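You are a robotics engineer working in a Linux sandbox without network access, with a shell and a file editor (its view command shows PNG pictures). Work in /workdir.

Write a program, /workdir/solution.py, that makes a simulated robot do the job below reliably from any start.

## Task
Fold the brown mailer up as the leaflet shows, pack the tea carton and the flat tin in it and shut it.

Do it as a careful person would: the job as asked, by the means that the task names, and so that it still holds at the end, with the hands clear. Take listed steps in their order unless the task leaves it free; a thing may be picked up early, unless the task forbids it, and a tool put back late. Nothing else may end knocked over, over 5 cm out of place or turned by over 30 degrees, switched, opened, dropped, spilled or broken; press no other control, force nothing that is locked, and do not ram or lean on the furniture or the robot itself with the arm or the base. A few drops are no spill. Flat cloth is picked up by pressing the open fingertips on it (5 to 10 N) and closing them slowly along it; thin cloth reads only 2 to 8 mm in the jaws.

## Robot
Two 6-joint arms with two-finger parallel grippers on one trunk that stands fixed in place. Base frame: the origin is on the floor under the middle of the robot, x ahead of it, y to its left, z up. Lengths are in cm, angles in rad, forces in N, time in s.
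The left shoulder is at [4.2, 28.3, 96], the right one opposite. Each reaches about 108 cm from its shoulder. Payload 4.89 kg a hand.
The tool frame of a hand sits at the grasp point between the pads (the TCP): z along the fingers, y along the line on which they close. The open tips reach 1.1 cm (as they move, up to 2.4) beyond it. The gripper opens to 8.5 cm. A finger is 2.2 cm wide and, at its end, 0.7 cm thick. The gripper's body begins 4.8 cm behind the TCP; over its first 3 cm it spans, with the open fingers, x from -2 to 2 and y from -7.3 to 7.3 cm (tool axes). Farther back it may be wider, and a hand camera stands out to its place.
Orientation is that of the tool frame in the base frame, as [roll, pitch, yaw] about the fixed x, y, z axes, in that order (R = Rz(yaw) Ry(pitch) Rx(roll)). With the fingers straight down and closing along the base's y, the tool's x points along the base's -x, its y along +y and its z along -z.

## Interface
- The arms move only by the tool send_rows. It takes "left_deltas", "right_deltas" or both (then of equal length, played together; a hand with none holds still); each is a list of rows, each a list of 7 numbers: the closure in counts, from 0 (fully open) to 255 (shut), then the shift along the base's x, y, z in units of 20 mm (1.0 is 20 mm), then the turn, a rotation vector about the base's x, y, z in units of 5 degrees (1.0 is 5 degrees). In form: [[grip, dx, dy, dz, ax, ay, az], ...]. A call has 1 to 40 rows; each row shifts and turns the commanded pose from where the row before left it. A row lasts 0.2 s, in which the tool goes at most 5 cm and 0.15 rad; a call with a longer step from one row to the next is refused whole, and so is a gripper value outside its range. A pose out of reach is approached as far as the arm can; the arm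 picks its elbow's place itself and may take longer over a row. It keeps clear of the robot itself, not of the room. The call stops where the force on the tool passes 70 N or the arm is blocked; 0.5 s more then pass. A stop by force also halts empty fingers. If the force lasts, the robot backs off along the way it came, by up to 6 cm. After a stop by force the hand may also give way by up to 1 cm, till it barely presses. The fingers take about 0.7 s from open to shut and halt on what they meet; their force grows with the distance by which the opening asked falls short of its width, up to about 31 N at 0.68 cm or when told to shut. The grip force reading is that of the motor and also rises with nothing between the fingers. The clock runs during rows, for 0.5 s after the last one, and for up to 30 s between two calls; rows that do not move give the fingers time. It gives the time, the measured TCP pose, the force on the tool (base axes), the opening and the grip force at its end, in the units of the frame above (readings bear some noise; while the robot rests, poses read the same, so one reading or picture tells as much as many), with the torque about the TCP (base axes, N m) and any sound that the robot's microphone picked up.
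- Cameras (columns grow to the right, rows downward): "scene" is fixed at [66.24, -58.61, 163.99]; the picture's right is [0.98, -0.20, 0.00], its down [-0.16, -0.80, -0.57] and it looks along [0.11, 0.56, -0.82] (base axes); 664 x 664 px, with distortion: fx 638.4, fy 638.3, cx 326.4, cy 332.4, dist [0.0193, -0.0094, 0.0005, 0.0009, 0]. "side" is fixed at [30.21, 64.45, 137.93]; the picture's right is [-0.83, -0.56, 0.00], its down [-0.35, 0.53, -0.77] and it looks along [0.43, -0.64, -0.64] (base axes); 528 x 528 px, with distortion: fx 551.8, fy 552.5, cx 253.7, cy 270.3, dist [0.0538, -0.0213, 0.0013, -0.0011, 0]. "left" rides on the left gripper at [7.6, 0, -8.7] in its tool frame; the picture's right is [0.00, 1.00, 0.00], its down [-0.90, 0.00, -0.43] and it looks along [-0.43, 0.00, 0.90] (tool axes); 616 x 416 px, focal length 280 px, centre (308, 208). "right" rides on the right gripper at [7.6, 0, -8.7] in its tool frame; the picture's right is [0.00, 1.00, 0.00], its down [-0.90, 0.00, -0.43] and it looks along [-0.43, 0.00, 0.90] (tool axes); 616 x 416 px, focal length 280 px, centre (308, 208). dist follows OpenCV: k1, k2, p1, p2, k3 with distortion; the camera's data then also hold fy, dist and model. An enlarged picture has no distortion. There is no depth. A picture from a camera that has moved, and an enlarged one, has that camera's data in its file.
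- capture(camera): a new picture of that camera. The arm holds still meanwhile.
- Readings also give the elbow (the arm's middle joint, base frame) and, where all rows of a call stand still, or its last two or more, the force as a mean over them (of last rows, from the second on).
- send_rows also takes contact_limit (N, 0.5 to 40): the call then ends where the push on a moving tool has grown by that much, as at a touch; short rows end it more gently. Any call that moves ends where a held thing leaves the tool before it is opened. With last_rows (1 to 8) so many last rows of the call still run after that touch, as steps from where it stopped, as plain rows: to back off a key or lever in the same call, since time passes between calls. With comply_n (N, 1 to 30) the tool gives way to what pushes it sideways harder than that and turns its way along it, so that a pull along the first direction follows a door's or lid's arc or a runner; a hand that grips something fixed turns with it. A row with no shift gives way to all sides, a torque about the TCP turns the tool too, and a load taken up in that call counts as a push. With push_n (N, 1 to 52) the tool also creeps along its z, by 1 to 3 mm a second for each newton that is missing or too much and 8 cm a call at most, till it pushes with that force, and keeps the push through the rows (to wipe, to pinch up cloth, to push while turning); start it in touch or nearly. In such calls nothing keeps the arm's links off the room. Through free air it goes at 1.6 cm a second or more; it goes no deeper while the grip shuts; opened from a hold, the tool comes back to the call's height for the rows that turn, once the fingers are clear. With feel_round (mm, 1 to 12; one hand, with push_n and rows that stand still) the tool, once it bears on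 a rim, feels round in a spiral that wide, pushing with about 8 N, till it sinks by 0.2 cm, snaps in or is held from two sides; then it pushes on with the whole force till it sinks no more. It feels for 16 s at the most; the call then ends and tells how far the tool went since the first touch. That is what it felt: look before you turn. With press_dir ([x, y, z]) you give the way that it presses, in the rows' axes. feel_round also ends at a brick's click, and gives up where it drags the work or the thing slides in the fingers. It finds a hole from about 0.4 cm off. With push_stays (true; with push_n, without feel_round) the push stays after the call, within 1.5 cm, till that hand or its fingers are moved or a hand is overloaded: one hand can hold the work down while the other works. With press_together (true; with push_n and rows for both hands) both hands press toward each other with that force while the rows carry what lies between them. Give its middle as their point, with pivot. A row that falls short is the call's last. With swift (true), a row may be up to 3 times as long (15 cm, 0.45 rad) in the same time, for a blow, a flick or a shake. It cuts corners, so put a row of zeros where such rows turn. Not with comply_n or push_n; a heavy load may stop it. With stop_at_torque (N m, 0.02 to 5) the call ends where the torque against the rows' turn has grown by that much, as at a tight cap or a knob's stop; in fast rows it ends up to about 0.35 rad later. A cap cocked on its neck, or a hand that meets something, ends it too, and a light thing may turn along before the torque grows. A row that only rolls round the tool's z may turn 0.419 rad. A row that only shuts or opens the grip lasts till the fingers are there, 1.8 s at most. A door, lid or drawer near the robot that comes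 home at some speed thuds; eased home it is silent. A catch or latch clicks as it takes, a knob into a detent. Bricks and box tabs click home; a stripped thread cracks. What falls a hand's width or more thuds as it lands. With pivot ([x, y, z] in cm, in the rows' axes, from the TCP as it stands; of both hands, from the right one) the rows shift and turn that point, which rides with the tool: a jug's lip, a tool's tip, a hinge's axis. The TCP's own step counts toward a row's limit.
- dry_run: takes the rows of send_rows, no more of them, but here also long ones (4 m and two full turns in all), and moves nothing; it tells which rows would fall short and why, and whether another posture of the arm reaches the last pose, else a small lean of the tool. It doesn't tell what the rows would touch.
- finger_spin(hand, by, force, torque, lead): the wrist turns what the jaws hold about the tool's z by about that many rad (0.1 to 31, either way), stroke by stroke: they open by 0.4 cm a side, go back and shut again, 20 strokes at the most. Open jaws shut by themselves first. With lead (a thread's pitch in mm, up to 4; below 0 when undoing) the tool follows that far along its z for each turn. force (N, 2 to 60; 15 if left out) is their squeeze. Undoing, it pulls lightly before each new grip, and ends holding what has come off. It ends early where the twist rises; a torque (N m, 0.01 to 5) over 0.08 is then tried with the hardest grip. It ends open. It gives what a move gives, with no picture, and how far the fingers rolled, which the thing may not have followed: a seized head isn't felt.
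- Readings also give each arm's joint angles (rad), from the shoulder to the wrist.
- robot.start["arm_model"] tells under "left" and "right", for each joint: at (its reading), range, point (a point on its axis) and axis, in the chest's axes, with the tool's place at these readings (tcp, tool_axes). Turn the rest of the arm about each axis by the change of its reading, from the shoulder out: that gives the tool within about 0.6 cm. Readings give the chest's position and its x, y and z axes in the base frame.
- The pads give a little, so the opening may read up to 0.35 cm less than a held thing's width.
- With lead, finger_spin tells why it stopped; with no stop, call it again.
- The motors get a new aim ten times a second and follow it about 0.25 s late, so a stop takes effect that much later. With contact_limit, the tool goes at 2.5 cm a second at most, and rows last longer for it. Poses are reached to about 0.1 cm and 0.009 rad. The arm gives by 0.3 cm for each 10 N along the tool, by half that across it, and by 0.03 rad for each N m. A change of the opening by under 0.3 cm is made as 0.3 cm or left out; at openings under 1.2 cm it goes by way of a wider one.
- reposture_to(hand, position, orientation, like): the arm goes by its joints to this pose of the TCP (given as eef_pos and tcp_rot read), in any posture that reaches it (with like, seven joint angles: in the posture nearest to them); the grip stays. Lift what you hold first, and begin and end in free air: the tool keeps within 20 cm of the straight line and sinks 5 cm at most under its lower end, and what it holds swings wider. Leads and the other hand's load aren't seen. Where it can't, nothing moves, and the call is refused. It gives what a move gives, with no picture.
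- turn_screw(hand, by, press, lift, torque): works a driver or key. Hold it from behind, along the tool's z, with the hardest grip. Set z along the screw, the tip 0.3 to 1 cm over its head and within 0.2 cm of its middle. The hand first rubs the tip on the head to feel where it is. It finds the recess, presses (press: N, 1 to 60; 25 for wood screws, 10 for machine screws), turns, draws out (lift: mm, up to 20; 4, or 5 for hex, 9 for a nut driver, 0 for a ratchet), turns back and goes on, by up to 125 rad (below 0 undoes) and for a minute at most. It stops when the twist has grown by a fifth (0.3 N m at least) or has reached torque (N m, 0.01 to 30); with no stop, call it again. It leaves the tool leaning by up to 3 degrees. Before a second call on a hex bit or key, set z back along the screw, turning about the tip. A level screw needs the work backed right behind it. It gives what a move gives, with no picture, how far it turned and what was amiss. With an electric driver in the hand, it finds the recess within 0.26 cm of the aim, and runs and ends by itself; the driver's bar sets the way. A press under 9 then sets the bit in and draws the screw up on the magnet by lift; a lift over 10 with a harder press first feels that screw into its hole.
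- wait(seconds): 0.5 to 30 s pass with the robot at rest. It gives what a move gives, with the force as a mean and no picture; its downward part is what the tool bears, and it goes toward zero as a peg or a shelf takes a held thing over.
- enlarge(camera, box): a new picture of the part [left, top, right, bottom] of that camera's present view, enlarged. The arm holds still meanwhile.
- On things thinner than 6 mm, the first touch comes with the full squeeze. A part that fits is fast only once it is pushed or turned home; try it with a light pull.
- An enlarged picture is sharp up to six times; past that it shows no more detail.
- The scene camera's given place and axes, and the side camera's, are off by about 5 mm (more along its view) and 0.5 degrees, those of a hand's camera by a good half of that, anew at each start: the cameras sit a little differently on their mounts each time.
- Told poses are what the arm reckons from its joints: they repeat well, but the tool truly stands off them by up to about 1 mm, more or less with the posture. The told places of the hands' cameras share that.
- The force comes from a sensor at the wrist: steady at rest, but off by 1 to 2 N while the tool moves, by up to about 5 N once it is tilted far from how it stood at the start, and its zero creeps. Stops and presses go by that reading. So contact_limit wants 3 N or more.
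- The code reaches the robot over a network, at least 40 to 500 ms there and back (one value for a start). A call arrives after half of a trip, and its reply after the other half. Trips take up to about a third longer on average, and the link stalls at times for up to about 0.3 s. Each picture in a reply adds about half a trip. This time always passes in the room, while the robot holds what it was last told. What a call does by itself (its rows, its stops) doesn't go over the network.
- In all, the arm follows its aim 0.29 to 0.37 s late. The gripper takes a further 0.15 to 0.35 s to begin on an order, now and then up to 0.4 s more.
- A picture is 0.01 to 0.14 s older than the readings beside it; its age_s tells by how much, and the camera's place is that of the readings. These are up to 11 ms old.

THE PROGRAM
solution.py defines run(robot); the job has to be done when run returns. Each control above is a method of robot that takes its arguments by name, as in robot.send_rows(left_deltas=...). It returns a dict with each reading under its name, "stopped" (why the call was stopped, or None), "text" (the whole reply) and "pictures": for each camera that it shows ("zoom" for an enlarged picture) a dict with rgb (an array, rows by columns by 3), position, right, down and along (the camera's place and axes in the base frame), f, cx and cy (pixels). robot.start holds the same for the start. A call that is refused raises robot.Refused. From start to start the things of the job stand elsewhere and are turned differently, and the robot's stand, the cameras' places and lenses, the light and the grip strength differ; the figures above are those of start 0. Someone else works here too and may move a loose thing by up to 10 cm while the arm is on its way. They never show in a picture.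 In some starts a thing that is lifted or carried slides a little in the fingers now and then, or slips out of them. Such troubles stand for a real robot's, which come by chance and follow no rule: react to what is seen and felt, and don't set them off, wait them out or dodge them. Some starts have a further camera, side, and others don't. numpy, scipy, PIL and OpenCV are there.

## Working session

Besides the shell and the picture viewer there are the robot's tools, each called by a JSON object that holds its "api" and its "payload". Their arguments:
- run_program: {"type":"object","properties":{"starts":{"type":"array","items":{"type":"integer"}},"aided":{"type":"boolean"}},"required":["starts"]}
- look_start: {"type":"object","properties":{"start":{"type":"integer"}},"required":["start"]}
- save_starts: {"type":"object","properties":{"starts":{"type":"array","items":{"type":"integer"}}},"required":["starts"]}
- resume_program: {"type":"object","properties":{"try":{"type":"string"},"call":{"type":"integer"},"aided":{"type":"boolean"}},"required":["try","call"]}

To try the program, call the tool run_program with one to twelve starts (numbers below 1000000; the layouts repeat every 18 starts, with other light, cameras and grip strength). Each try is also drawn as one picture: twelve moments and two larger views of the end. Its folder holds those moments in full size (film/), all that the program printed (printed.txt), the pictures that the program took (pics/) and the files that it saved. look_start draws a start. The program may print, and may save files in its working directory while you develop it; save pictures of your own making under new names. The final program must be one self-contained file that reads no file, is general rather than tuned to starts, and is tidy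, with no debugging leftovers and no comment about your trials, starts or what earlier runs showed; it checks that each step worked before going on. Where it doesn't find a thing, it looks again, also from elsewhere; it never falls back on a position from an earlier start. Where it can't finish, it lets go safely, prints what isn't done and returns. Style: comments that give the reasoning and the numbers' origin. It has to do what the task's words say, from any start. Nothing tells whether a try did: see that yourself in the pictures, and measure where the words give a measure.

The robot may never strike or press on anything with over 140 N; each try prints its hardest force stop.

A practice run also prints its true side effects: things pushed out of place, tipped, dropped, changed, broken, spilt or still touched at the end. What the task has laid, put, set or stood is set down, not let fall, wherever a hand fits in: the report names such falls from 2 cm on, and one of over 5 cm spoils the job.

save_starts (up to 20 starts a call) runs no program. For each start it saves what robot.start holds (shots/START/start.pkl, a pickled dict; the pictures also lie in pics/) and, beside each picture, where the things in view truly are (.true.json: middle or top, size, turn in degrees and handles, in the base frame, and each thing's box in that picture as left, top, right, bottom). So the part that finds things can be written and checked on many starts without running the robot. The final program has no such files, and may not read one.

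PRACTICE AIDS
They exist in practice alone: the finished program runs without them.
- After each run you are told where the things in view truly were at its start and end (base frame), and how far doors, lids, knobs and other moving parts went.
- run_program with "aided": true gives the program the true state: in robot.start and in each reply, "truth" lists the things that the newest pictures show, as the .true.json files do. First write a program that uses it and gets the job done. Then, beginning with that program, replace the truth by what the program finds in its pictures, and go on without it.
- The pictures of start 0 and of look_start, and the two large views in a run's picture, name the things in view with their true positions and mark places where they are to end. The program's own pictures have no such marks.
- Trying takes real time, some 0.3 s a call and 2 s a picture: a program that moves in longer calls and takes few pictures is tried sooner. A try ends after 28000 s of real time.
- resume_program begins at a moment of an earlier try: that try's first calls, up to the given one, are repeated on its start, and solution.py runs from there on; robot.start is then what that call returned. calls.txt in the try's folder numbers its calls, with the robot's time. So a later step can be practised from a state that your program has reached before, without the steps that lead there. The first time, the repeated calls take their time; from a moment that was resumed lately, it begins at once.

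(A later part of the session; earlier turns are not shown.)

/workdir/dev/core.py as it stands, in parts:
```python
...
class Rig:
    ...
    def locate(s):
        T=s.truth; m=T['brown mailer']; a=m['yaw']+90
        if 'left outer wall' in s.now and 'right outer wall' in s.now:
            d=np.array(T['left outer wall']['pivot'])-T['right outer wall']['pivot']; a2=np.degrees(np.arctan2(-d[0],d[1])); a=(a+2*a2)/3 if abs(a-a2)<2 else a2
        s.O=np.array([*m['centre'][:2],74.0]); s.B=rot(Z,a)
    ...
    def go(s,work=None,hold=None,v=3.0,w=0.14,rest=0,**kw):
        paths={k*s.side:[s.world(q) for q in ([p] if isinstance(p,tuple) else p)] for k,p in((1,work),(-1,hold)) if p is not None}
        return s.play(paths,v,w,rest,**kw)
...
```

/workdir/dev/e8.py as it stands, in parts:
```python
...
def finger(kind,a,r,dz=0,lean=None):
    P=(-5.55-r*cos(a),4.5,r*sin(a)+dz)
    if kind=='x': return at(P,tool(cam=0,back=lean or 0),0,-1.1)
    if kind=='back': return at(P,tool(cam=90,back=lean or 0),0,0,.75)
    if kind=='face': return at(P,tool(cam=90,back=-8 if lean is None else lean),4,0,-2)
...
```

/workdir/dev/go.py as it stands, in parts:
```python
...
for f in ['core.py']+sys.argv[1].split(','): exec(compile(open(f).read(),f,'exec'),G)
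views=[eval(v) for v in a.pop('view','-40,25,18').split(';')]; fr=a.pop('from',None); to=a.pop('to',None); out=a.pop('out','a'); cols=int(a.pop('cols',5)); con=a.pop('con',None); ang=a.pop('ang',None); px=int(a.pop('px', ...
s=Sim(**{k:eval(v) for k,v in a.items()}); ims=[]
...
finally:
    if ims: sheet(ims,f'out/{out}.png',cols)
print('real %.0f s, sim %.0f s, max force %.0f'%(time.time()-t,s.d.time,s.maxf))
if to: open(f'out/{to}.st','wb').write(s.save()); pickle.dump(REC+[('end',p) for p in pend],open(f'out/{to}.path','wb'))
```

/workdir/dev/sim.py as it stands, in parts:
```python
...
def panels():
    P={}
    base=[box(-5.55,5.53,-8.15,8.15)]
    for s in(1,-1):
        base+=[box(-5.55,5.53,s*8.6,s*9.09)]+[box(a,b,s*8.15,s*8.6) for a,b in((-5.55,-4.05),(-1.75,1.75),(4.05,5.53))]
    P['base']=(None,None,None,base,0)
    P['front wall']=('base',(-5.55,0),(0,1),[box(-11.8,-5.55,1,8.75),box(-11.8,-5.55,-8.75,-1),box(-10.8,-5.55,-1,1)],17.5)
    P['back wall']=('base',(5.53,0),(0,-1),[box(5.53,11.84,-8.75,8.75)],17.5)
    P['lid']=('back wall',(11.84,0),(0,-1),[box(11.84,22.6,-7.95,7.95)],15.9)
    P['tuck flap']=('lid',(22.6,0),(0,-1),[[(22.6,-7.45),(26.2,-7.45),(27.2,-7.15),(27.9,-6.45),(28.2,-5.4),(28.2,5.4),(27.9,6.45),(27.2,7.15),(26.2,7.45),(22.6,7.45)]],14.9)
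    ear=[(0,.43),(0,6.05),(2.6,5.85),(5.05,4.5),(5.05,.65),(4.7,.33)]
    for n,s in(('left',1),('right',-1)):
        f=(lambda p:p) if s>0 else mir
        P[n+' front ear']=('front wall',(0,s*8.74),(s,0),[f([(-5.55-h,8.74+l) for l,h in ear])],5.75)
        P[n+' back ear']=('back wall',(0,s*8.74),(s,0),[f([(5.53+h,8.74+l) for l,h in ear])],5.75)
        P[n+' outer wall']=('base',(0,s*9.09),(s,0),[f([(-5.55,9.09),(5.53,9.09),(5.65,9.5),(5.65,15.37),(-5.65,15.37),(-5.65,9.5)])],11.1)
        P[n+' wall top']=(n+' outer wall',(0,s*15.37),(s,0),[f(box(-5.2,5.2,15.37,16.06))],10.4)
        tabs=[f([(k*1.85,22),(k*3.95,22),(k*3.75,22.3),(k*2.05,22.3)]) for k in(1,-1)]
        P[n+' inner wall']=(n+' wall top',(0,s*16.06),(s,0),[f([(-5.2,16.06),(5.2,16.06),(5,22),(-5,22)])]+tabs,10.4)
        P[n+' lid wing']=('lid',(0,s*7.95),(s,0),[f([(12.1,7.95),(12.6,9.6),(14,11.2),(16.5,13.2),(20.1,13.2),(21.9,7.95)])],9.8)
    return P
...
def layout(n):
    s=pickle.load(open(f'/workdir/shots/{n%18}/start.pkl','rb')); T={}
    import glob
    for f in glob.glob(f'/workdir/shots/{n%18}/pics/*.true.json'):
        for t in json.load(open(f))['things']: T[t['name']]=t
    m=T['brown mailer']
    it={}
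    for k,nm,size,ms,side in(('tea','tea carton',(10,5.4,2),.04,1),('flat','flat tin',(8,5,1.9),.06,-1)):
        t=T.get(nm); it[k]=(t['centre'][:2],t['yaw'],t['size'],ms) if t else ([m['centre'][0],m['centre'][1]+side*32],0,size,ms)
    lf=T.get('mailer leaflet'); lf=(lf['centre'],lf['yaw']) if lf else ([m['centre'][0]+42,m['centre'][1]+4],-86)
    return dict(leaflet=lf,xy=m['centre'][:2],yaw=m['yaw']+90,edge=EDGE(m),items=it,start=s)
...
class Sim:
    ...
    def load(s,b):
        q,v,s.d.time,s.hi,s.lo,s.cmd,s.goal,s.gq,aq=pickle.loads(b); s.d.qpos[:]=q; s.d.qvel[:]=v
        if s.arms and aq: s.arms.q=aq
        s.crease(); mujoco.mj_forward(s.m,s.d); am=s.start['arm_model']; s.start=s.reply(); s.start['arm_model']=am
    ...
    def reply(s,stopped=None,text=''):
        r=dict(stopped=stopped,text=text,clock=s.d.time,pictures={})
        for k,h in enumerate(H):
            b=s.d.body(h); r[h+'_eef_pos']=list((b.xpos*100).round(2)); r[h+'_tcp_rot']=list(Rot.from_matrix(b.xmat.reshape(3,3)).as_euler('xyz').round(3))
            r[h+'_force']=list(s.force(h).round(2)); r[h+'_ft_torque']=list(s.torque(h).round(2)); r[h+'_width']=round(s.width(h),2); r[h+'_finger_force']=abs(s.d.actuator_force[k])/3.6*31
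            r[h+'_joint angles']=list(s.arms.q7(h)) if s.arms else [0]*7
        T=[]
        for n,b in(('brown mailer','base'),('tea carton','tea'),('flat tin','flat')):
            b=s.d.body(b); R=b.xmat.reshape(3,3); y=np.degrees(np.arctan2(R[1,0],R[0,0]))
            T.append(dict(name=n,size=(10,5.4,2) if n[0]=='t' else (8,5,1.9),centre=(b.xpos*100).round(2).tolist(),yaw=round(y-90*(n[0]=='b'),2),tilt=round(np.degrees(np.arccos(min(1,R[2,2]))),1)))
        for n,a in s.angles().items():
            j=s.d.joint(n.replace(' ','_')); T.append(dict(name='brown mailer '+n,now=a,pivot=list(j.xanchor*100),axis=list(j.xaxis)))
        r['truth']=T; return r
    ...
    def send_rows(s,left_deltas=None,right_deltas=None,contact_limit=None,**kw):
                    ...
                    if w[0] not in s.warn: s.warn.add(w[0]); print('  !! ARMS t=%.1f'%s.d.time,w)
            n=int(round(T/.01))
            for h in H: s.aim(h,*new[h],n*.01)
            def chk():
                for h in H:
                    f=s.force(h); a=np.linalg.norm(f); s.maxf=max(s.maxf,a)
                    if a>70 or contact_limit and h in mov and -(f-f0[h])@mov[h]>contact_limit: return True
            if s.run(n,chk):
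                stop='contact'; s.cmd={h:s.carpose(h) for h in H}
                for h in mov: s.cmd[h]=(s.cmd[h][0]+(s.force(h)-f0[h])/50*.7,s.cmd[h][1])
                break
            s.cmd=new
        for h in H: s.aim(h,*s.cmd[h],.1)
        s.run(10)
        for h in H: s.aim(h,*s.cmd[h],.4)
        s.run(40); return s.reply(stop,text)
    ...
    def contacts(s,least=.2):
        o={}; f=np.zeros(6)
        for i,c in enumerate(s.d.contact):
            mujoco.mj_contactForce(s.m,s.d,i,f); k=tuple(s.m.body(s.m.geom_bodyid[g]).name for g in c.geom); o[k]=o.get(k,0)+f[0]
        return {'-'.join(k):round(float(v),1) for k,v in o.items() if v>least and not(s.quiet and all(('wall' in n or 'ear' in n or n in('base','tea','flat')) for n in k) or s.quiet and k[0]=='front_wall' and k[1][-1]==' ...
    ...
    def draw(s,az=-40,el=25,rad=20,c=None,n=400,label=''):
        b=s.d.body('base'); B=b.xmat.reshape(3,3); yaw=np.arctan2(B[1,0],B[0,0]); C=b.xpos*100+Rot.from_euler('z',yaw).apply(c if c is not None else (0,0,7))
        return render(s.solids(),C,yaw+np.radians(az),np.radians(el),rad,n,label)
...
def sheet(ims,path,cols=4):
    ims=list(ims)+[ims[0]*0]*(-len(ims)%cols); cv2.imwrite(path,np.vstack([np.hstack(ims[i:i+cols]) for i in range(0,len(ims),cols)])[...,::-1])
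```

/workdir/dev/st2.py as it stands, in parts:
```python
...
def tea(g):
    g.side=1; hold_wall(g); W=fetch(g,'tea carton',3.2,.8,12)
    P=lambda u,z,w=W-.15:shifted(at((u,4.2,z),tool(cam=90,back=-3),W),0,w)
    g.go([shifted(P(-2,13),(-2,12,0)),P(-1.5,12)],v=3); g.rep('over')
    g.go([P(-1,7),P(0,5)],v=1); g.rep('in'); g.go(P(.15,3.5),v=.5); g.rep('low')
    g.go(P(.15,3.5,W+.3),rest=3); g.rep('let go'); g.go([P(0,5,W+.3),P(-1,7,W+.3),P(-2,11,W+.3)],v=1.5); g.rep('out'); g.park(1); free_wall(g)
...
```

```bash
mkdir -p /workdir/src; cd /workdir/src; cat > p1_arms.py <<'E'
"""Folds the brown mailer, packs the tea carton and the flat tin in it, and shuts it.

One hand holds the card down while the other folds. Creased card springs back by about 40 %, so
each fold is taken well past square. After each step a hand camera looks at the mailer and a hinged
model of it is fitted to the picture; that gives its place for the next step and shows whether the
last one worked.

Lengths are in cm, forces in N, angles in degrees. Moves are written in the mailer's frame: the
origin is on the table under the middle of its floor, u runs from the front wall to the lid, v to
the working hand's side and z up. They are mirrored when the right hand works.
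"""
import re
from typing import NamedTuple

import cv2
import numpy as np
from scipy.ndimage import gaussian_filter1d, map_coordinates
from scipy.optimize import least_squares
from scipy.spatial.transform import Rotation

U, V, Z = np.eye(3)
HAND = {1: 'left', -1: 'right'}


class Trouble(Exception):
    """A step did not go as planned."""


def sin(degrees):
    return np.sin(np.radians(degrees))


def cos(degrees):
    return np.cos(np.radians(degrees))


def rot(axis, degrees):
    return Rotation.from_rotvec(np.asarray(axis, float) * np.radians(degrees)).as_matrix()


def unit(vectors):
    return vectors / np.linalg.norm(vectors, axis=-1, keepdims=True)


def ramp(x, xs, ys):
    return float(np.interp(x, xs, ys))


def steps(start, end, step):
    """Evenly spaced values after start, up to end, at most step apart."""
    return np.linspace(start, end, max(1, int(np.ceil(abs(end - start) / step))) + 1)[1:]


# ------------------------------------------------------------------------------------------ hands

OPEN = 8.5
PAD_HALF_WIDTH = 1.1
PAD_THICKNESS = 0.75
CAMERA = np.array([7.6, 0, -8.7])                 # in the tool frame


class Pose(NamedTuple):
    """Place and axes of a tool frame, and the opening of its jaws."""
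    p: np.ndarray
    R: np.ndarray
    w: float

    def moved(self, *shift):
        return self._replace(p=self.p + np.ravel(shift))

    def opened(self, w):
        return self._replace(w=w)


def tip_reach(w):
    """How far the tips stand beyond the TCP. They ride on 5.75 cm links: 1.1 open, 2.4 shut."""
    return np.sqrt(5.75 ** 2 - (w / 2 - 0.55) ** 2) - 3.3


def tool(camera=0, back=0, out=0):
    """Fingers down, the camera swung from -u toward +v, the wrist leant to +u and to +v."""
    return rot(V, back) @ rot(U, -out) @ rot(Z, -camera) @ np.diag([-1.0, 1.0, -1.0])


def tip_at(point, R, w=0, x=0, y=0):
    """The pose that brings the spot (x, y) of the plane of the fingertips to a point."""
    return Pose(np.asarray(point, float) - R @ [x, y, tip_reach(w)], R, w)


def touching(point, R, push):
    """The pose in which the shut fingertips' foremost edge in the push's direction is at a point."""
    x, y = np.clip((R.T @ push)[:2] / 0.12, -1, 1)
    return tip_at(point, R, 0, PAD_HALF_WIDTH * x, PAD_THICKNESS * y)


def looking(eye, target, camera):
    """The pose with the camera at eye and the target in the part of its picture above the fingers."""
    R = tool(camera)
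    ray, wanted = R @ [-sin(10), 0, cos(10)], unit(np.subtract(target, eye))
    R = rot(unit(np.cross(ray, wanted)), np.degrees(np.arccos(ray @ wanted))) @ R
    return Pose(eye - R @ CAMERA, R, 0)


class Arms:
    """Sends both hands along poses in the base frame and keeps the latest readings."""

    def __init__(self, robot):
        self.robot = robot
        self.reading = robot.start
        self.aim = {hand: self.measured(hand) for hand in HAND.values()}
        self.heard = ''

    def note(self, reply):
        self.reading = reply
        self.heard += str(reply.get('heard') or '')

    def measured(self, hand):
        R = Rotation.from_euler('xyz', self.reading[hand + '_tcp_rot']).as_matrix()
        return Pose(np.array(self.reading[hand + '_eef_pos']), R, min(OPEN, self.reading[hand + '_width']))

    def force(self, hand):
        return np.array(self.reading[hand + '_force'])

    def wait(self, seconds):
        self.note(self.robot.wait(seconds=seconds))

    def rows(self, paths, speed, rest):
        """Cuts paths into rows of at most speed cm and 0.14 rad; also tells each row's waypoint."""
        rows, waypoint, now = {hand: [] for hand in paths}, [], dict(self.aim)
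        count = max(map(len, paths.values()))
        for i in range(count + rest):
            goal = {hand: path[min(i, len(path) - 1)] for hand, path in paths.items()}
            shift = {hand: goal[hand].p - now[hand].p for hand in paths}
            turn = {hand: Rotation.from_matrix(goal[hand].R @ now[hand].R.T).as_rotvec() for hand in paths}
            need = max(max(np.linalg.norm(shift[h]) / speed, np.linalg.norm(turn[h]) / 0.14) for h in paths)
            n = max(1, int(np.ceil(need - 1e-6)))
            for hand in paths:
                step = [*(shift[hand] / n / 2).tolist(), *(np.degrees(turn[hand]) / n / 5).tolist()]
                for w in np.linspace(now[hand].w, goal[hand].w, n + 1)[1:]:
                    rows[hand].append([int(round(255 * (1 - min(w, OPEN) / OPEN))), *step])
            waypoint += [i] * n
            now.update(goal)
        return rows, waypoint

    def follow(self, paths, speed=3.0, rest=0, **options):
        """Follows {hand: [Pose]}, then rests some rows. Returns False if contact_limit ended it."""
        for _ in range(8):
            rows, waypoint = self.rows(paths, speed, rest)
            for first in range(0, len(waypoint), 40):
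                part = {hand + '_deltas': r[first:first + 40] for hand, r in rows.items()}
                self.note(self.robot.send_rows(**part, **options))
                why = self.reading['stopped']
                if why:
                    break
            else:
                self.aim.update({hand: path[-1] for hand, path in paths.items()})
                return True
            # A stop sets the aims of both hands to where they are, so a holding hand goes slack.
            row = re.search(r'row (\d+)', why)
            row = min(len(waypoint), first + (int(row[1]) if row else 1)) - 1
            paths = {hand: paths[hand][min(waypoint[row], len(paths[hand]) - 1):] if hand in paths else [aim]
                     for hand, aim in self.aim.items()}
            for hand, aim in self.aim.items():
                w = OPEN * (1 - rows[hand][row][0] / 255) if hand in rows else aim.w
                self.aim[hand] = self.measured(hand).opened(w)
            if 'left the tool' not in why:        # a panel that slides off a pad reads as a loss too
                break
        if 'contact_limit' in options and 'blocked' not in why:
            return False
        raise Trouble(why)


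E
cat > p2_model.py <<'E'
# ----------------------------------------------------------------------------------------- mailer

# The blank's measures, read off rectified pictures of it. The card is 0.3 thick and folds about
# its middle layer.
SKIN = 0.15
HALF_DEPTH = 5.54         # floor's middle to the creases of the front and back walls
HALF_WIDTH = 9.09         # floor's middle to the creases of the outer side walls
WALL = 6.28               # height of a wall from its crease
WALL_TOP = 0.69           # strip between an outer and an inner side wall
INNER_WALL = 5.94
EAR_CREASE = 8.74
LID = 10.76
WING_CREASE = 7.95
FLAP = 5.6
RIM = WALL + SKIN


class Panel(NamedTuple):
    parent: str           # None for the two panels on the crease that always lies on the table
    pivot: np.ndarray     # a point of its crease in the flat blank
    axis: np.ndarray      # turning about it by a positive angle folds the panel up
    outline: np.ndarray   # convex, anticlockwise, in the flat blank


def blank():
    """The panels by name, parents first."""
    panels = {}

    def add(name, parent, pivot, axis, corners):
        outline = cv2.convexHull(np.array(corners, np.float32))[:, 0]
        panels[name] = Panel(parent, np.array([*pivot, SKIN]), axis, np.c_[outline, np.full(len(outline), SKIN)])

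    def both(half):
        return half + [(u, -v) for u, v in half]

    d, e = HALF_DEPTH, EAR_CREASE
    lid, flap = d + WALL, d + WALL + LID
    add('floor', None, (d, 0), V, both([(-d, HALF_WIDTH), (d, HALF_WIDTH)]))
    add('back wall', None, (d, 0), -V, both([(d, e), (lid, e)]))
    add('front wall', 'floor', (-d, 0), V, both([(-d, e), (-lid, e)]))
    add('lid', 'back wall', (lid, 0), -V, both([(lid, WING_CREASE), (flap, WING_CREASE)]))
    add('flap', 'lid', (flap, 0), -V,
        both([(flap + a, b) for a, b in ((0, 7.45), (3.6, 7.45), (4.6, 7.15), (5.3, 6.45), (FLAP, 5.4))]))
    ear = [(0.3, 0), (6.05, 0), (5.85, 2.6), (4.5, 5.05), (0.65, 5.05), (0.3, 4.7)]
    wing = [(0.3, 0), (0.8, 1.65), (2.2, 3.25), (4.7, 5.25), (8.3, 5.25), (10.1, 0)]
    for s, side in HAND.items():
        for k, end in ((-1, 'front'), (1, 'back')):
            add(f'{side} {end} ear', f'{end} wall', (0, s * e), s * U, [(k * (d + a), s * (e + b)) for a, b in ear])
        add(f'{side} wing', 'lid', (0, s * WING_CREASE), s * U, [(lid + a, s * (WING_CREASE + b)) for a, b in wing])
        parent, v = 'floor', HALF_WIDTH
        for part, length, near, far in (('outer wall', WALL, 5.65, 5.65), ('wall top', WALL_TOP, 5.2, 5.2),
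                                        ('inner wall', INNER_WALL, 5.2, 5.0)):
            corners = [(k * a, s * b) for k in (1, -1) for a, b in ((near, v), (far, v + length))]
            add(f'{side} {part}', parent, (0, s * v), s * U, corners)
            parent, v = f'{side} {part}', v + length
    return panels


PANELS = blank()


class Good(NamedTuple):
    name: str
    size: tuple           # length, width, height
    rounding: float       # radius of its upright edges
    hue: int              # sign of log(red / green)


TEA = Good('tea carton', (10.0, 5.4, 2.0), 0.0, -1)
TIN = Good('flat tin', (8.0, 5.0, 1.9), 0.5, 1)


E
cat > p4_job.py <<'E'
# -------------------------------------------------------------------------------------------- job

def swing(inward, angle):
    """Unit vectors along a panel, crease to edge, and out of its inner face.

    inward points from the edge to the crease while the panel lies flat.
    """
    return -inward * cos(angle) + Z * sin(angle), inward * sin(angle) + Z * cos(angle)


def lid_frame(lid, flap):
    """The flap's crease, direction and outer normal; the lid's angle counts from upright."""
    crease = np.array([HALF_DEPTH, 0, RIM]) + LID * (Z * cos(lid) - U * sin(lid))
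    return crease, Z * cos(lid + flap) - U * sin(lid + flap), U * cos(lid + flap) + Z * sin(lid + flap)


# Ways of holding the mailer still. Each gives the holding hand's way in and its way out. A pin
# aims 1.2 below the card's top face, which the arm's give turns into about 25 N.

def pin(point, R, approach, leave):
    down = touching((*point, 0), R, -Z)
    return ([down.moved(d) for d in (*approach, 6 * Z, 1.2 * Z, -0.9 * Z)],
            [down.moved(d) for d in leave])


def pin_back_wall():
    """Leant away, so that the floor can swing up past upright beside it."""
    R = tool(-90, back=26, out=-32)
    return pin((9.6, 1), R, [(0, -8, 16)], [-3 * R[:, 2], -3 * R[:, 2] + (0, -6, 10)])


def pin_outer_wall():
    """Across the tray, on the working side's outer wall, just inside the crease to be made."""
    return pin((-1.5, 12.8), tool(-90, back=-12, out=-10), [(-3, -25, 14), (-3, 0, 12)], [2 * Z, (-2, 0, 10)])


def pin_floor():
    return pin((-0.8, -3.6), tool(-50, out=-12), [(-1.5, 0, 11)], [2 * Z, 9 * Z, (-1, -6, 14), (-3, -16, 16)])


def pin_side():
    """Open fingers on the flat side wall: two points, so that the blank cannot turn."""
    down = tip_at((0, -17.5, 0), tool(-90, out=-20), OPEN, PAD_HALF_WIDTH)
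    return [down.moved(z * Z) for z in (16, 1.2, -0.9)], [down.moved(z * Z) for z in (2, 16)]


def pinch_front_wall():
    grip = tip_at((-HALF_DEPTH, -5.5, 4.3), tool(-90, out=-20), 3)
    way = [grip.moved(-d * grip.R[:, 2]) for d in (13, 4, 0)]
    return way + [grip.opened(0)] * 3, [grip] * 2 + way[::-1]


def brace_back_wall():
    """A fingertip behind the tray, the hand leant aside and out of the lid's way."""
    brace = touching((HALF_DEPTH + SKIN, 0.6, 4.8), rot(Z, 46) @ tool(-90, out=-48), -U)
    way = [brace.moved(d) for d in ((0, -20, 8), (3, -12, 4), (3, 0, 1), (0.8, 0, 0), (0, 0, 0))]
    return way, way[2::-1]


# Eye and camera roll for a look at the mailer, in the order in which they are tried.
VIEWS = (((-10, 25, 33), 65), ((0, 28, 34), 90), ((-18, 15, 35), 35))


class Job:
    def __init__(self, robot):
        self.arms = Arms(robot)
        self.eyes = Eyes(robot, self.arms)
        self.state = self.eyes.state
        self.side = 1
        self.holds = {}                           # hand: (way of holding, way out)

    # ---- moving in the mailer's frame

    @property
    def worker(self):
        return HAND[self.side]

    @property
    def holder(self):
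        return HAND[-self.side]

    def frame(self):
        """Origin and axes of the mailer's frame, mirrored for the right hand."""
        s = self.state
        return np.array([s['x'], s['y'], s['z']]), rot(Z, s['yaw']) * [1, self.side, 1]

    def world(self, pose):
        origin, axes = self.frame()
        return Pose(origin + axes @ pose.p, axes @ pose.R * [1, self.side, 1], pose.w)

    def move(self, work=None, hold=None, **options):
        paths = {hand: [self.world(p) for p in ([path] if isinstance(path, Pose) else path)]
                 for hand, path in ((self.worker, work), (self.holder, hold)) if path is not None}
        return self.arms.follow(paths, **options)

    def force(self):
        return self.arms.force(self.worker) @ self.frame()[1]

    def width(self):
        return self.arms.measured(self.worker).w

    def near(self, part):
        """The name of a panel on the working side."""
        return f'{self.worker} {part}'

    def park(self, *hands):
        """Beside the mailer, but not so near the shoulder that the arm is in its own way."""
        paths = {}
        for s, hand in HAND.items():
            if hand in hands:
                place = np.array([np.clip(self.state['x'] + 4, 48, 60), 31 * s, self.state['z'] + 23])
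                paths[hand] = [Pose(place, tool(90 * s, out=5 * s), OPEN)]
        self.arms.follow(paths, speed=4.5)

    def hold(self, way):
        """The holding hand takes hold, unless it has it already; then the working hand lets go."""
        if self.holds.get(self.holder, (None,))[0] is not way:
            self.release(self.holder)
            way_in, way_out = way()
            self.holds[self.holder] = way, [self.world(p) for p in way_out]
            self.move(hold=way_in[:-1], speed=4)
            self.move(hold=way_in[-1], speed=0.7)
        self.release(self.worker)

    def release(self, *hands):
        for hand in hands:
            if hand in self.holds:
                self.arms.follow({hand: self.holds.pop(hand)[1]}, speed=4)

    def look(self, expected=None):
        """Finds the mailer anew, and measures the folds that are expected at the given angles."""
        self.state.update(expected or {})
        pictures = []
        for eye, camera in VIEWS:
            self.move(looking(eye, (0, 4, 3), camera), speed=4.5)
            pictures.append(self.eyes.take(self.worker))
            if self.eyes.track(pictures, list(expected or ())):
                return
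        raise Trouble('the mailer is not to be seen as it should be')

    def mark(self, tag):
        pass

    # ---- finding things

    def survey(self):
        """Finds the flat blank, and from the same pictures how the hand cameras sit."""
        def both_look(eye, target, camera):
            paths = {}
            for self.side in HAND:
                paths[self.worker] = [self.world(looking(eye, target, camera))]
            self.arms.follow(paths, speed=4.5)
            return [self.eyes.take(hand) for hand in paths]

        self.state.update(x=52, y=0, yaw=0)
        pictures = both_look((0, 30, 48), (0, 15, 0), 90)
        self.eyes.search(pictures)
        pictures += both_look((4, 27, 36), (5, 6, 0), 115)
        pictures += both_look((-7, 19, 37), (6, 12, 0), 0)
        self.eyes.calibrate(pictures)
        self.eyes.find_goods(pictures)

    # ---- front and back walls

    def pry(self, crease, inward, length, finger, top):
        """Lifts a flat panel by friction on its cut edge, and leaves it creased part way up.

        No finger gets under card that lies flat. Pushed toward its crease with 8 N, the edge
        follows the pad instead. finger(point, angle) is the pose that puts the pad at a point.
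        """
        def pose(angle, radius, z):
            return finger(np.asarray(crease) + swing(inward, angle)[0] * radius + Z * z, angle)

        self.move([pose(0, length + 0.8, 9), pose(0, length + 0.8, 0.6)], speed=4)
        zero = self.force()
        # The pad has to reach down to the table without bearing on it; the arm gives 1 cm per 30 N.
        self.move(pose(0, length + 0.8, -0.2), speed=0.5, rest=2)
        z = -0.2 + max(0, (self.force() - zero)[2] - 0.5) / 30
        radius = length - 0.36
        self.move([pose(0, length + 0.8, z), pose(0, radius, z)], speed=0.6)
        for _ in range(4):
            push = (zero - self.force()) @ inward
            if push > 6.5:
                break
            radius -= min(0.4, (8 - push) * 0.05)
            self.move(pose(0, radius, z), speed=0.5)
        self.mark(f'pry z={z:.2f} k={length - radius:.2f}')
        self.move([pose(a, radius, z) for a in steps(0, 14, 4)], speed=0.6)
        self.move([pose(a, radius, z) for a in steps(14, top, 5)], speed=1.2)
        self.arms.wait(2)
        self.mark('top')
        kept = 0.55 * (top - 14.5)                # a crease is elastic up to 14.5 degrees
        self.move([pose(a, radius, z) for a in steps(top, kept, 5)] + [pose(kept, length + 1.5, z)], speed=1.5)
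        self.mark('set')

    def way_to_workplace(self):
        """Places (x, y, yaw) on the way to one that is square to the robot and clear of the goods."""
        grid = np.array([(i, j) for i in (-0.5, 0, 0.5) for j in (-0.5, 0, 0.5)])
        spots = np.vstack([np.full((1, 2), 1e3)] + [grid * good.size[:2] @ rot(Z, yaw)[:2, :2].T + (x, y)
                                                    for good, (x, y, yaw) in self.eyes.goods.items()])

        def gap(place):                           # to the strip of floor and side walls that lies flat
            d = np.abs((spots - place[:2]) @ rot(Z, place[2])[:2, :2]) - (5.6, 22.3)
            return np.min(np.linalg.norm(np.maximum(d, 0), axis=1) + np.minimum(d.max(1), 0))

        start = np.array([self.state[k] for k in ('x', 'y', 'yaw')])
        c, s = cos(start[2]), abs(sin(start[2]))
        # There is table at least as far forward as the blank lay, and the leaflet stands behind.
        front = start[0] - max(11.8 * c + 11.3 * s, 5 * c + 22 * s)
        places = [np.array([x, y, 0]) for x in np.arange(front + 10, start[0] + 9.1) for y in range(-10, 11)]
        end = max(places, key=lambda q: min(gap(q), 5) - 0.12 * abs(q[0] - 52) - 0.1 * abs(q[1]))
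        t = np.linspace(0, 1, 13)[1:, None]
        ways = [start + (end - start) * t ** np.array(e)
                for e in ((1, 1, 1), (1, 0.5, 2), (0.5, 0.5, 2), (2, 0.5, 2), (2, 0.5, 1), (2, 1, 0.5))]
        return max(ways, key=lambda way: min(2, *map(gap, way)))

    def crease_walls(self):
        """Creases the front and back walls part way and slides the blank square to the robot.

        The back wall is pinned and the floor swung up about their crease. The front wall is pinched
        up there and kept upright while the floor comes down again, which creases it too.
        """
        crease, length = np.array([HALF_DEPTH, 3, SKIN]), 2 * HALF_DEPTH + WALL
        R = tool(90, back=-8)
        self.move(tip_at((-12, 11, 20), R, 5), speed=4.5)
        self.hold(pin_back_wall)
        self.pry(crease - SKIN * Z, U, length,
                 lambda p, a: tip_at(p + Z * PAD_THICKNESS * sin(8), R, 5, 0, -np.sign(R[0, 1]) * 2.5), 42)
        out = ramp(self.state['x'], [60, 70], [0, 20])            # leaning gains reach far out

        def lift(angle, radius=length - 0.25):    # the front finger under the edge, the other above
            w = ramp(angle, [20, 75], [OPEN, 2.5])
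            R = tool(90, back=ramp(angle, [15, 35, 70, 88], [-10, -15, -15, 0]))
            R = rot(R[:, 1] * np.sign(R[0, 1]), -ramp(angle, [30, 88], [0, out])) @ R
            along, inner = swing(U, angle)
            point = crease + along * radius - inner * SKIN + R[:, 2] * ramp(angle, [8, 14], [1.8, 2.5])
            return tip_at(point, R, w, 0, -np.sign(R[0, 1]) * w / 2)

        def pinch(floor, wall, w=0, above=0):     # both angles count from the table
            R = tool(90, back=wall - 90, out=out)
            edge = crease + swing(U, floor)[0] * 2 * HALF_DEPTH + swing(U, wall)[0] * (WALL + above)
            return Pose(edge, R, w)

        clear = lift(15, length + 1.25)
        self.move([clear.moved(2 * Z), clear, lift(15)], speed=1.5)
        self.move([lift(a) for a in steps(15, 88, 5)], speed=1.5)
        self.move(pinch(88, 90, 2.5), speed=1)
        self.move(pinch(88, 90), rest=3)
        self.mark('pinch')
        self.move([pinch(a, max(90, a - 6)) for a in steps(90, 98, 4)], speed=1)
        self.arms.wait(4)                         # a crease keeps more of a fold that is held
        self.move([pinch(a, 90) for a in steps(98, 50, 5)], speed=1.2)
        self.release(self.holder)
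        self.park(self.holder)
        self.move([pinch(a, 90) for a in steps(50, 0, 5)], speed=1.2)
        self.mark('down')
        way = []
        for x, y, yaw in self.way_to_workplace():
            self.state.update(x=x, y=y, yaw=yaw)
            way.append(self.world(pinch(0, 90)))
        self.arms.follow({self.worker: way}, speed=1.5)
        self.move([pinch(0, a) for a in steps(90, 112, 4)], speed=1)
        self.hold(pin_side)
        self.move([pinch(0, a) for a in steps(112, 75, 4)], speed=1)
        self.move(pinch(0, 75, 3), rest=2)
        self.move(pinch(0, 75, 3, above=6))
        self.mark('free')
        self.look({'front wall': 63, 'back wall': 45})

    def overfold(self, pose, angle):
        """Pushes a wall on until its flat ears, which meet the blank, resist with 20 N."""
        zero = self.force()
        self.move([pose(a) for a in steps(angle, 148, 4)], speed=0.6)
        angle = 148
        while angle < 162:
            push = np.linalg.norm(self.force() - zero)
            if push > 20:
                break
            further = min(162, angle + np.clip((24 - push) * 0.8, 2, 8))
            self.move([pose(a) for a in steps(angle, further, 3)], speed=0.4)
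            angle = further
        self.mark(f'top {angle:.0f}')
        self.arms.wait(8)
        return angle

    def fold_front_wall(self):
        def pose(angle):
            along, inner = swing(U, angle)
            radius = ramp(angle, [60, 90, 125, 162], [4.6, 5.7, 5.7, 5.0])
            point = np.array([-HALF_DEPTH, 2.8, SKIN]) + along * radius - inner * SKIN
            return tip_at(point, tool(), 0, -PAD_HALF_WIDTH)

        self.hold(pin_side)
        self.move([pose(41).moved(0, 0, 12), pose(41)], speed=4)
        self.move([pose(a) for a in steps(41, 120, 7)], speed=1)
        top = self.overfold(pose, 120)
        self.move([pose(a) for a in steps(top, 65, 8)] + [pose(65).moved(10 * Z)], speed=2)
        self.mark('set')
        self.look({'front wall': 89})

    def fold_back_wall(self):
        """Hooks the lid's far edge to raise it, then slides down behind it to fold the wall itself."""
        crease = np.array([HALF_DEPTH, 0, SKIN])
        start = min(self.state['back wall'], 48) - 8
        far = ramp(self.state['x'], [56, 64], [0, 12])            # leaning gains reach far out

        def hook(angle):
            R = tool(back=ramp(angle, [50, 80], [-far, 0]), out=ramp(angle, [50, 80], [20, 0]))
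            along, inner = swing(-U, angle)
            edge = crease + V * ramp(angle, [60, 90], [4, 0]) + along * (WALL + LID + FLAP) - inner * SKIN
            return tip_at(edge + R[:, 2] * ramp(angle, [start, start + 12, 80], [0.5, 2.2, 2.5]), R, 0, PAD_HALF_WIDTH)

        def push(angle, radius):
            along, inner = swing(-U, angle)
            R = tool(back=ramp(radius, [10, 20], [20, 0]))
            return tip_at(crease + along * radius - inner * SKIN, R, 0, PAD_HALF_WIDTH)

        self.hold(pin_side)
        self.move([hook(start).moved(-8, 14, 5), hook(start).moved(-2, 6, 4.5), hook(start)], speed=4)
        self.mark('hook')
        self.move([hook(a) for a in steps(start, 62, 3)], speed=1.2)
        self.move([hook(a) for a in steps(62, 90, 5)] + [push(a, 20) for a in steps(95, 138, 5)]
                  + [push(ramp(r, [6, 12, 20], [127, 131, 138]), r) for r in steps(20, 5.7, 2)], speed=2)
        self.overfold(lambda a: push(a, ramp(a, [127, 162], [5.7, 5])), 127)
        self.move([push(127, 5.7)] + [push(ramp(r, [6, 12, 20], [127, 125, 120]), r) for r in steps(6, 20, 3)]
                  + [push(a, 20) for a in steps(120, 72, 8)] + [push(72, 20).moved(20 * V)])
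        self.mark('set')
        self.look({'back wall': 89})

    # ---- ears and side walls

    def fold_ear(self, end, last):
        """Folds in the back (end 1) or front (-1) ear; after a wall's last ear, rights the wall."""
        up, inner = swing(-end * U, 88)
        crease = np.array([end * HALF_DEPTH, EAR_CREASE, SKIN]) + up * 1.7

        def pose(angle):
            along, normal = V * cos(angle) + inner * sin(angle), inner * cos(angle) - V * sin(angle)
            if end > 0:                           # leant far out, to pass under the lid's wing
                R = tool(back=ramp(angle, [20, 100], [6, -10]), out=50)
            else:
                R = tool(back=ramp(angle, [0, 60], [-10, 0]), out=ramp(angle, [0, 100], [20, 35]))
            return touching(crease + along * 3.6 - normal * SKIN, R, normal)

        def wall(angle):
            along, normal = swing(-end * U, angle)
            point = np.array([end * HALF_DEPTH, 8.2, SKIN]) + along * 3.5 - normal * SKIN
            return touching(point, tool(back=12 * end, out=50 if end > 0 else 20), -end * U)

        start = pose(-42)                         # overfolding the walls has bent the ears 17 outward
        self.move([start.moved(0, 9, 12), start.moved(0, 4, 3), start], speed=4)
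        self.move([pose(a) for a in steps(-42, 152, 10)], speed=1.1)
        self.mark('ear')
        self.arms.wait(3)
        self.move([pose(a) for a in steps(152, 65, 10)] + [pose(65).moved(0, 3, 2)])
        if last:                                  # folding an ear in pushes its wall out a little
            self.move([wall(62).moved(0, 6, 1), wall(62), wall(84)])
            self.move([wall(94), wall(94), wall(94), wall(78)], speed=0.4)
            self.move([wall(62), wall(62).moved(0, 6, 3), wall(62).moved(0, 10, 10)])
        else:
            self.move(pose(65).moved(0, 9, 12), speed=4)
        self.mark('set')

    def fold_ears(self, last):
        self.hold(pin_side)
        self.fold_ear(1, last)
        self.fold_ear(-1, last)
        wall = 90 if last else 85
        self.look({'front wall': wall, 'back wall': wall, self.near('front ear'): 85, self.near('back ear'): 85})

    def crease_side(self):
        """Creases the inner wall up from the outer one, so that a finger gets under it."""
        self.move(tip_at((0, 27, 16), tool(90)), speed=4.5)
        self.hold(pin_outer_wall)
        self.pry((0, HALF_WIDTH + WALL + 0.13, 0), -V, 6.5,
                 lambda p, a: tip_at(p, tool(90, out=ramp(a, [10, 60], [0, 28])), 0, -PAD_HALF_WIDTH), 70)
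        self.hold(pin_floor)
        self.move(tip_at((0, 27, 12), tool(90, out=28)), speed=4.5)
        self.look({self.near('wall top'): 25, self.near('inner wall'): 10})

    def roll_side(self):
        """Raises the outer wall and rolls the inner wall over the ears until its tabs lock.

        The inner finger leads the inner wall; the outer one comes to back the outer wall.
        """
        crease = np.array([-0.5, HALF_WIDTH, SKIN])
        start = float(np.clip(self.state[self.near('wall top')] + self.state[self.near('inner wall')], 28, 42))

        def spot(outer, inner, top, radius):      # on the inner wall; inner and top count from outer
            along, normal = swing(-V, outer + inner)
            bend = crease + swing(-V, outer)[0] * WALL + swing(-V, outer + top)[0] * WALL_TOP
            return bend + along * radius - normal * SKIN

        def lift(outer):
            inner, w = ramp(outer, [0, 15, 80], [start + 10, 60, 68]), ramp(outer, [25, 55], [0, 5.5])
            point = spot(outer, inner, 0.7 * inner, ramp(outer, [4, 20], [5.0, 4.4]))
            return tip_at(point, tool(out=ramp(outer, [5, 30], [28, 40])), w, 0, -w / 2 - PAD_THICKNESS)

        def astride(outer, inner):
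            inside = spot(outer, inner, ramp(inner, [62, 100, 130], [45, 75, 97]),
                          ramp(inner, [62, 90, 130, 160], [4.2, 3.9, 3.9, 5.0]))
            along, normal = swing(-V, outer)
            outside = crease + along * ramp(inner, [62, 100, 130, 160], [5.2, 4.7, 3.6, 1.45]) - normal * SKIN
            span = outside - inside
            w = np.linalg.norm(span)
            return tip_at(outside, tool(out=np.degrees(np.arctan2(-span[2], span[1]))), w, 0, w / 2)

        def squeeze(w, z):
            return tip_at((-0.5, HALF_WIDTH + 0.11, z), tool(), w, 0, w / 2)

        self.hold(pin_floor)
        R = tool(out=28)
        under = tip_at(spot(0, start, 0.7 * start, INNER_WALL) + R[:, 2] * 1.7, R, 0, 0, -1.35)
        self.move([under.moved(0, 5, 12), under.moved(0, 2, 7), under.moved(0, 1.5, 0), under])
        self.mark('under')
        self.move([lift(a) for a in steps(0, 75, 6)], speed=1.2)
        self.move([astride(a, 64) for a in (83, 87, 91)], speed=0.6)
        self.move([astride(91, a) for a in steps(64, 160, 5)], speed=0.5)
        self.mark('160')
        # With a slack hold the tray centres itself between the jaws. They rise a little as they
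        # shut, since a downward pull would jam the tabs on the floor short of their slots.
        self.move(hold=pin_floor()[0][-1].moved(Z))
        widths = steps(astride(91, 160).w, 1.3, 0.4)
        for w, z in zip(widths, np.linspace(1.6, 1.9, len(widths) + 1)[1:]):
            self.move(squeeze(w, z), rest=1)
        self.move(squeeze(1, 1.9).opened(0), rest=3)
        self.mark('shut')
        self.move([squeeze(1, z).opened(0) for z in (1.3, 1.3, 1.3, 1.6)], speed=0.3)
        self.move(squeeze(1, 1.6).opened(3), rest=3)
        self.move([squeeze(1, 10).opened(3), tip_at((0, 8.65, 9.5), tool())], rest=2)
        self.mark('free')
        # A press on the wall's top clicks the tabs home, and at some 20 N flattens the top.
        self.move(tip_at((0, 8.65, 6.9), tool()), speed=1)
        self.move(tip_at((0, 8.65, 5.6), tool()), speed=0.15, rest=2)
        self.mark('seat')
        self.move([tip_at((0, 8.65, 10), tool()), tip_at((-3, 14, 18), tool())])
        self.release(self.holder)
        self.look({self.near('outer wall'): 90, self.near('wall top'): 90, self.near('inner wall'): 90,
                   self.near('front ear'): 90, self.near('back ear'): 90})

    # ---- packing

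    def place_of(self, good):
        """Middle and long axis of a good in the mailer's frame."""
        x, y, yaw = self.eyes.goods[good]
        origin, axes = self.frame()
        return (np.array([x, y, origin[2]]) - origin) @ axes, rot(Z, yaw)[:, 0] @ axes

    def fetch(self, good, offset, lean):
        """Picks a good up across its width, offset from its middle toward the camera."""
        _, width, height = good.size
        middle, _ = self.place_of(good)
        self.move(looking(middle + (-3, 6, 27), middle, 60), speed=4.5)
        self.eyes.find_goods([self.eyes.take(self.worker)])
        middle, axis = self.place_of(good)
        axis *= np.sign(axis @ (-0.5, 0.87, 0))   # the end that keeps the wrist off its limit
        R = np.array([axis, np.cross(-Z, axis), -Z]).T @ rot(V, -lean)
        grip = tip_at(middle + axis * offset + Z * (height - 1.3), R, width)
        self.move(grip.moved(7 * Z).opened(width + 2.4), speed=4.5)
        self.eyes.find_goods([self.eyes.take(self.worker)])
        self.move(grip.moved(2.5 * Z).opened(width + 2.4))
        self.move(grip.opened(width + 2.4), speed=0.5, contact_limit=8)
        self.move(grip.opened(width + 0.4), rest=1)
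        self.move(grip.opened(width - 0.35), rest=3)
        self.mark('grip')
        self.move(grip.moved(2 * Z).opened(width - 0.35), speed=1.5)
        self.mark('lifted')
        self.move(grip.moved(11 * Z).opened(width - 0.35))
        self.mark('high')

    def pack_tea(self):
        """Lays the tea along the tray, where the flap and wings pass it.

        The finger links meet the walls before the tips are as low as the tea. So it is held near one
        end and aslant, and let go when the other end is on the floor.
        """
        width = TEA.size[1]

        def pose(u, z, w=width - 0.35):
            return tip_at((u, 3.6, z), tool(90, back=-3), width).opened(w)

        self.hold(pinch_front_wall)
        self.fetch(TEA, 3.2, 17)
        self.move([pose(-2, 13).moved(-2, 12, 0), pose(-1.5, 12)])
        self.mark('over')
        self.eyes.take(self.worker)
        self.move([pose(-1, 7), pose(0, 5)], speed=1)
        self.move(pose(0.15, 3.5), speed=0.5)
        self.mark('low')
        self.move(pose(0.15, 3.5, width + 0.3), rest=3)
        self.move([pose(u, z, width + 0.3) for u, z in ((0, 5), (-1, 7), (-2, 11))], speed=1.5)
        self.mark('out')
        self.move(pose(-5, 18, width + 0.3).moved(5 * V))
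        self.look()
        self.park(self.worker)
        self.release(self.holder)

    def pack_tin(self):
        """Sets the tin on the tea, with the jaws along the tray, where they have room."""
        width = TIN.size[1]

        def pose(z, w=width - 0.35):
            return tip_at((0.4, -0.3, z), tool(back=-4), width).opened(w)

        self.fetch(TIN, 0, 4)
        self.move([pose(13).moved(-3, 14, 0), pose(12).moved(-U)])
        self.mark('over')
        self.eyes.take(self.worker)
        self.move([pose(8), pose(4.2)])
        self.move(pose(2.6), speed=0.3, contact_limit=4)
        self.mark('low')
        self.arms.follow({self.worker: [self.arms.aim[self.worker].opened(width + 1.2)]}, rest=2)
        self.move([pose(8, width + 1.2), pose(13, width + 1.2).moved(-2 * U), pose(18, width + 1.2).moved(-5, 8, 0)])
        self.mark('out')
        self.look()

    # ---- shutting

    def fold_wing(self):
        """Turns a wing in and squeezes it against the lid, which alone would just give way."""
        crease = np.array([HALF_DEPTH, WING_CREASE, RIM + 5.6])
        R = tool(90, out=48)

        def pose(angle, slack=0):
            along, normal = V * cos(angle) - U * sin(angle), -U * cos(angle) - V * sin(angle)
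            pad = PAD_THICKNESS * (angle < 90)    # up to square it is the pad's back that pushes
            point = (crease + along * (3.6 + pad) - normal * SKIN
                     + U * (pad - ramp(angle, [0, 20, 60, 90], [0, 0.8, 0.5, 0])))
            behind = HALF_DEPTH + SKIN + slack + ramp(angle, [0, 40, 95, 115], [0, 1.2, 1.2, 0])
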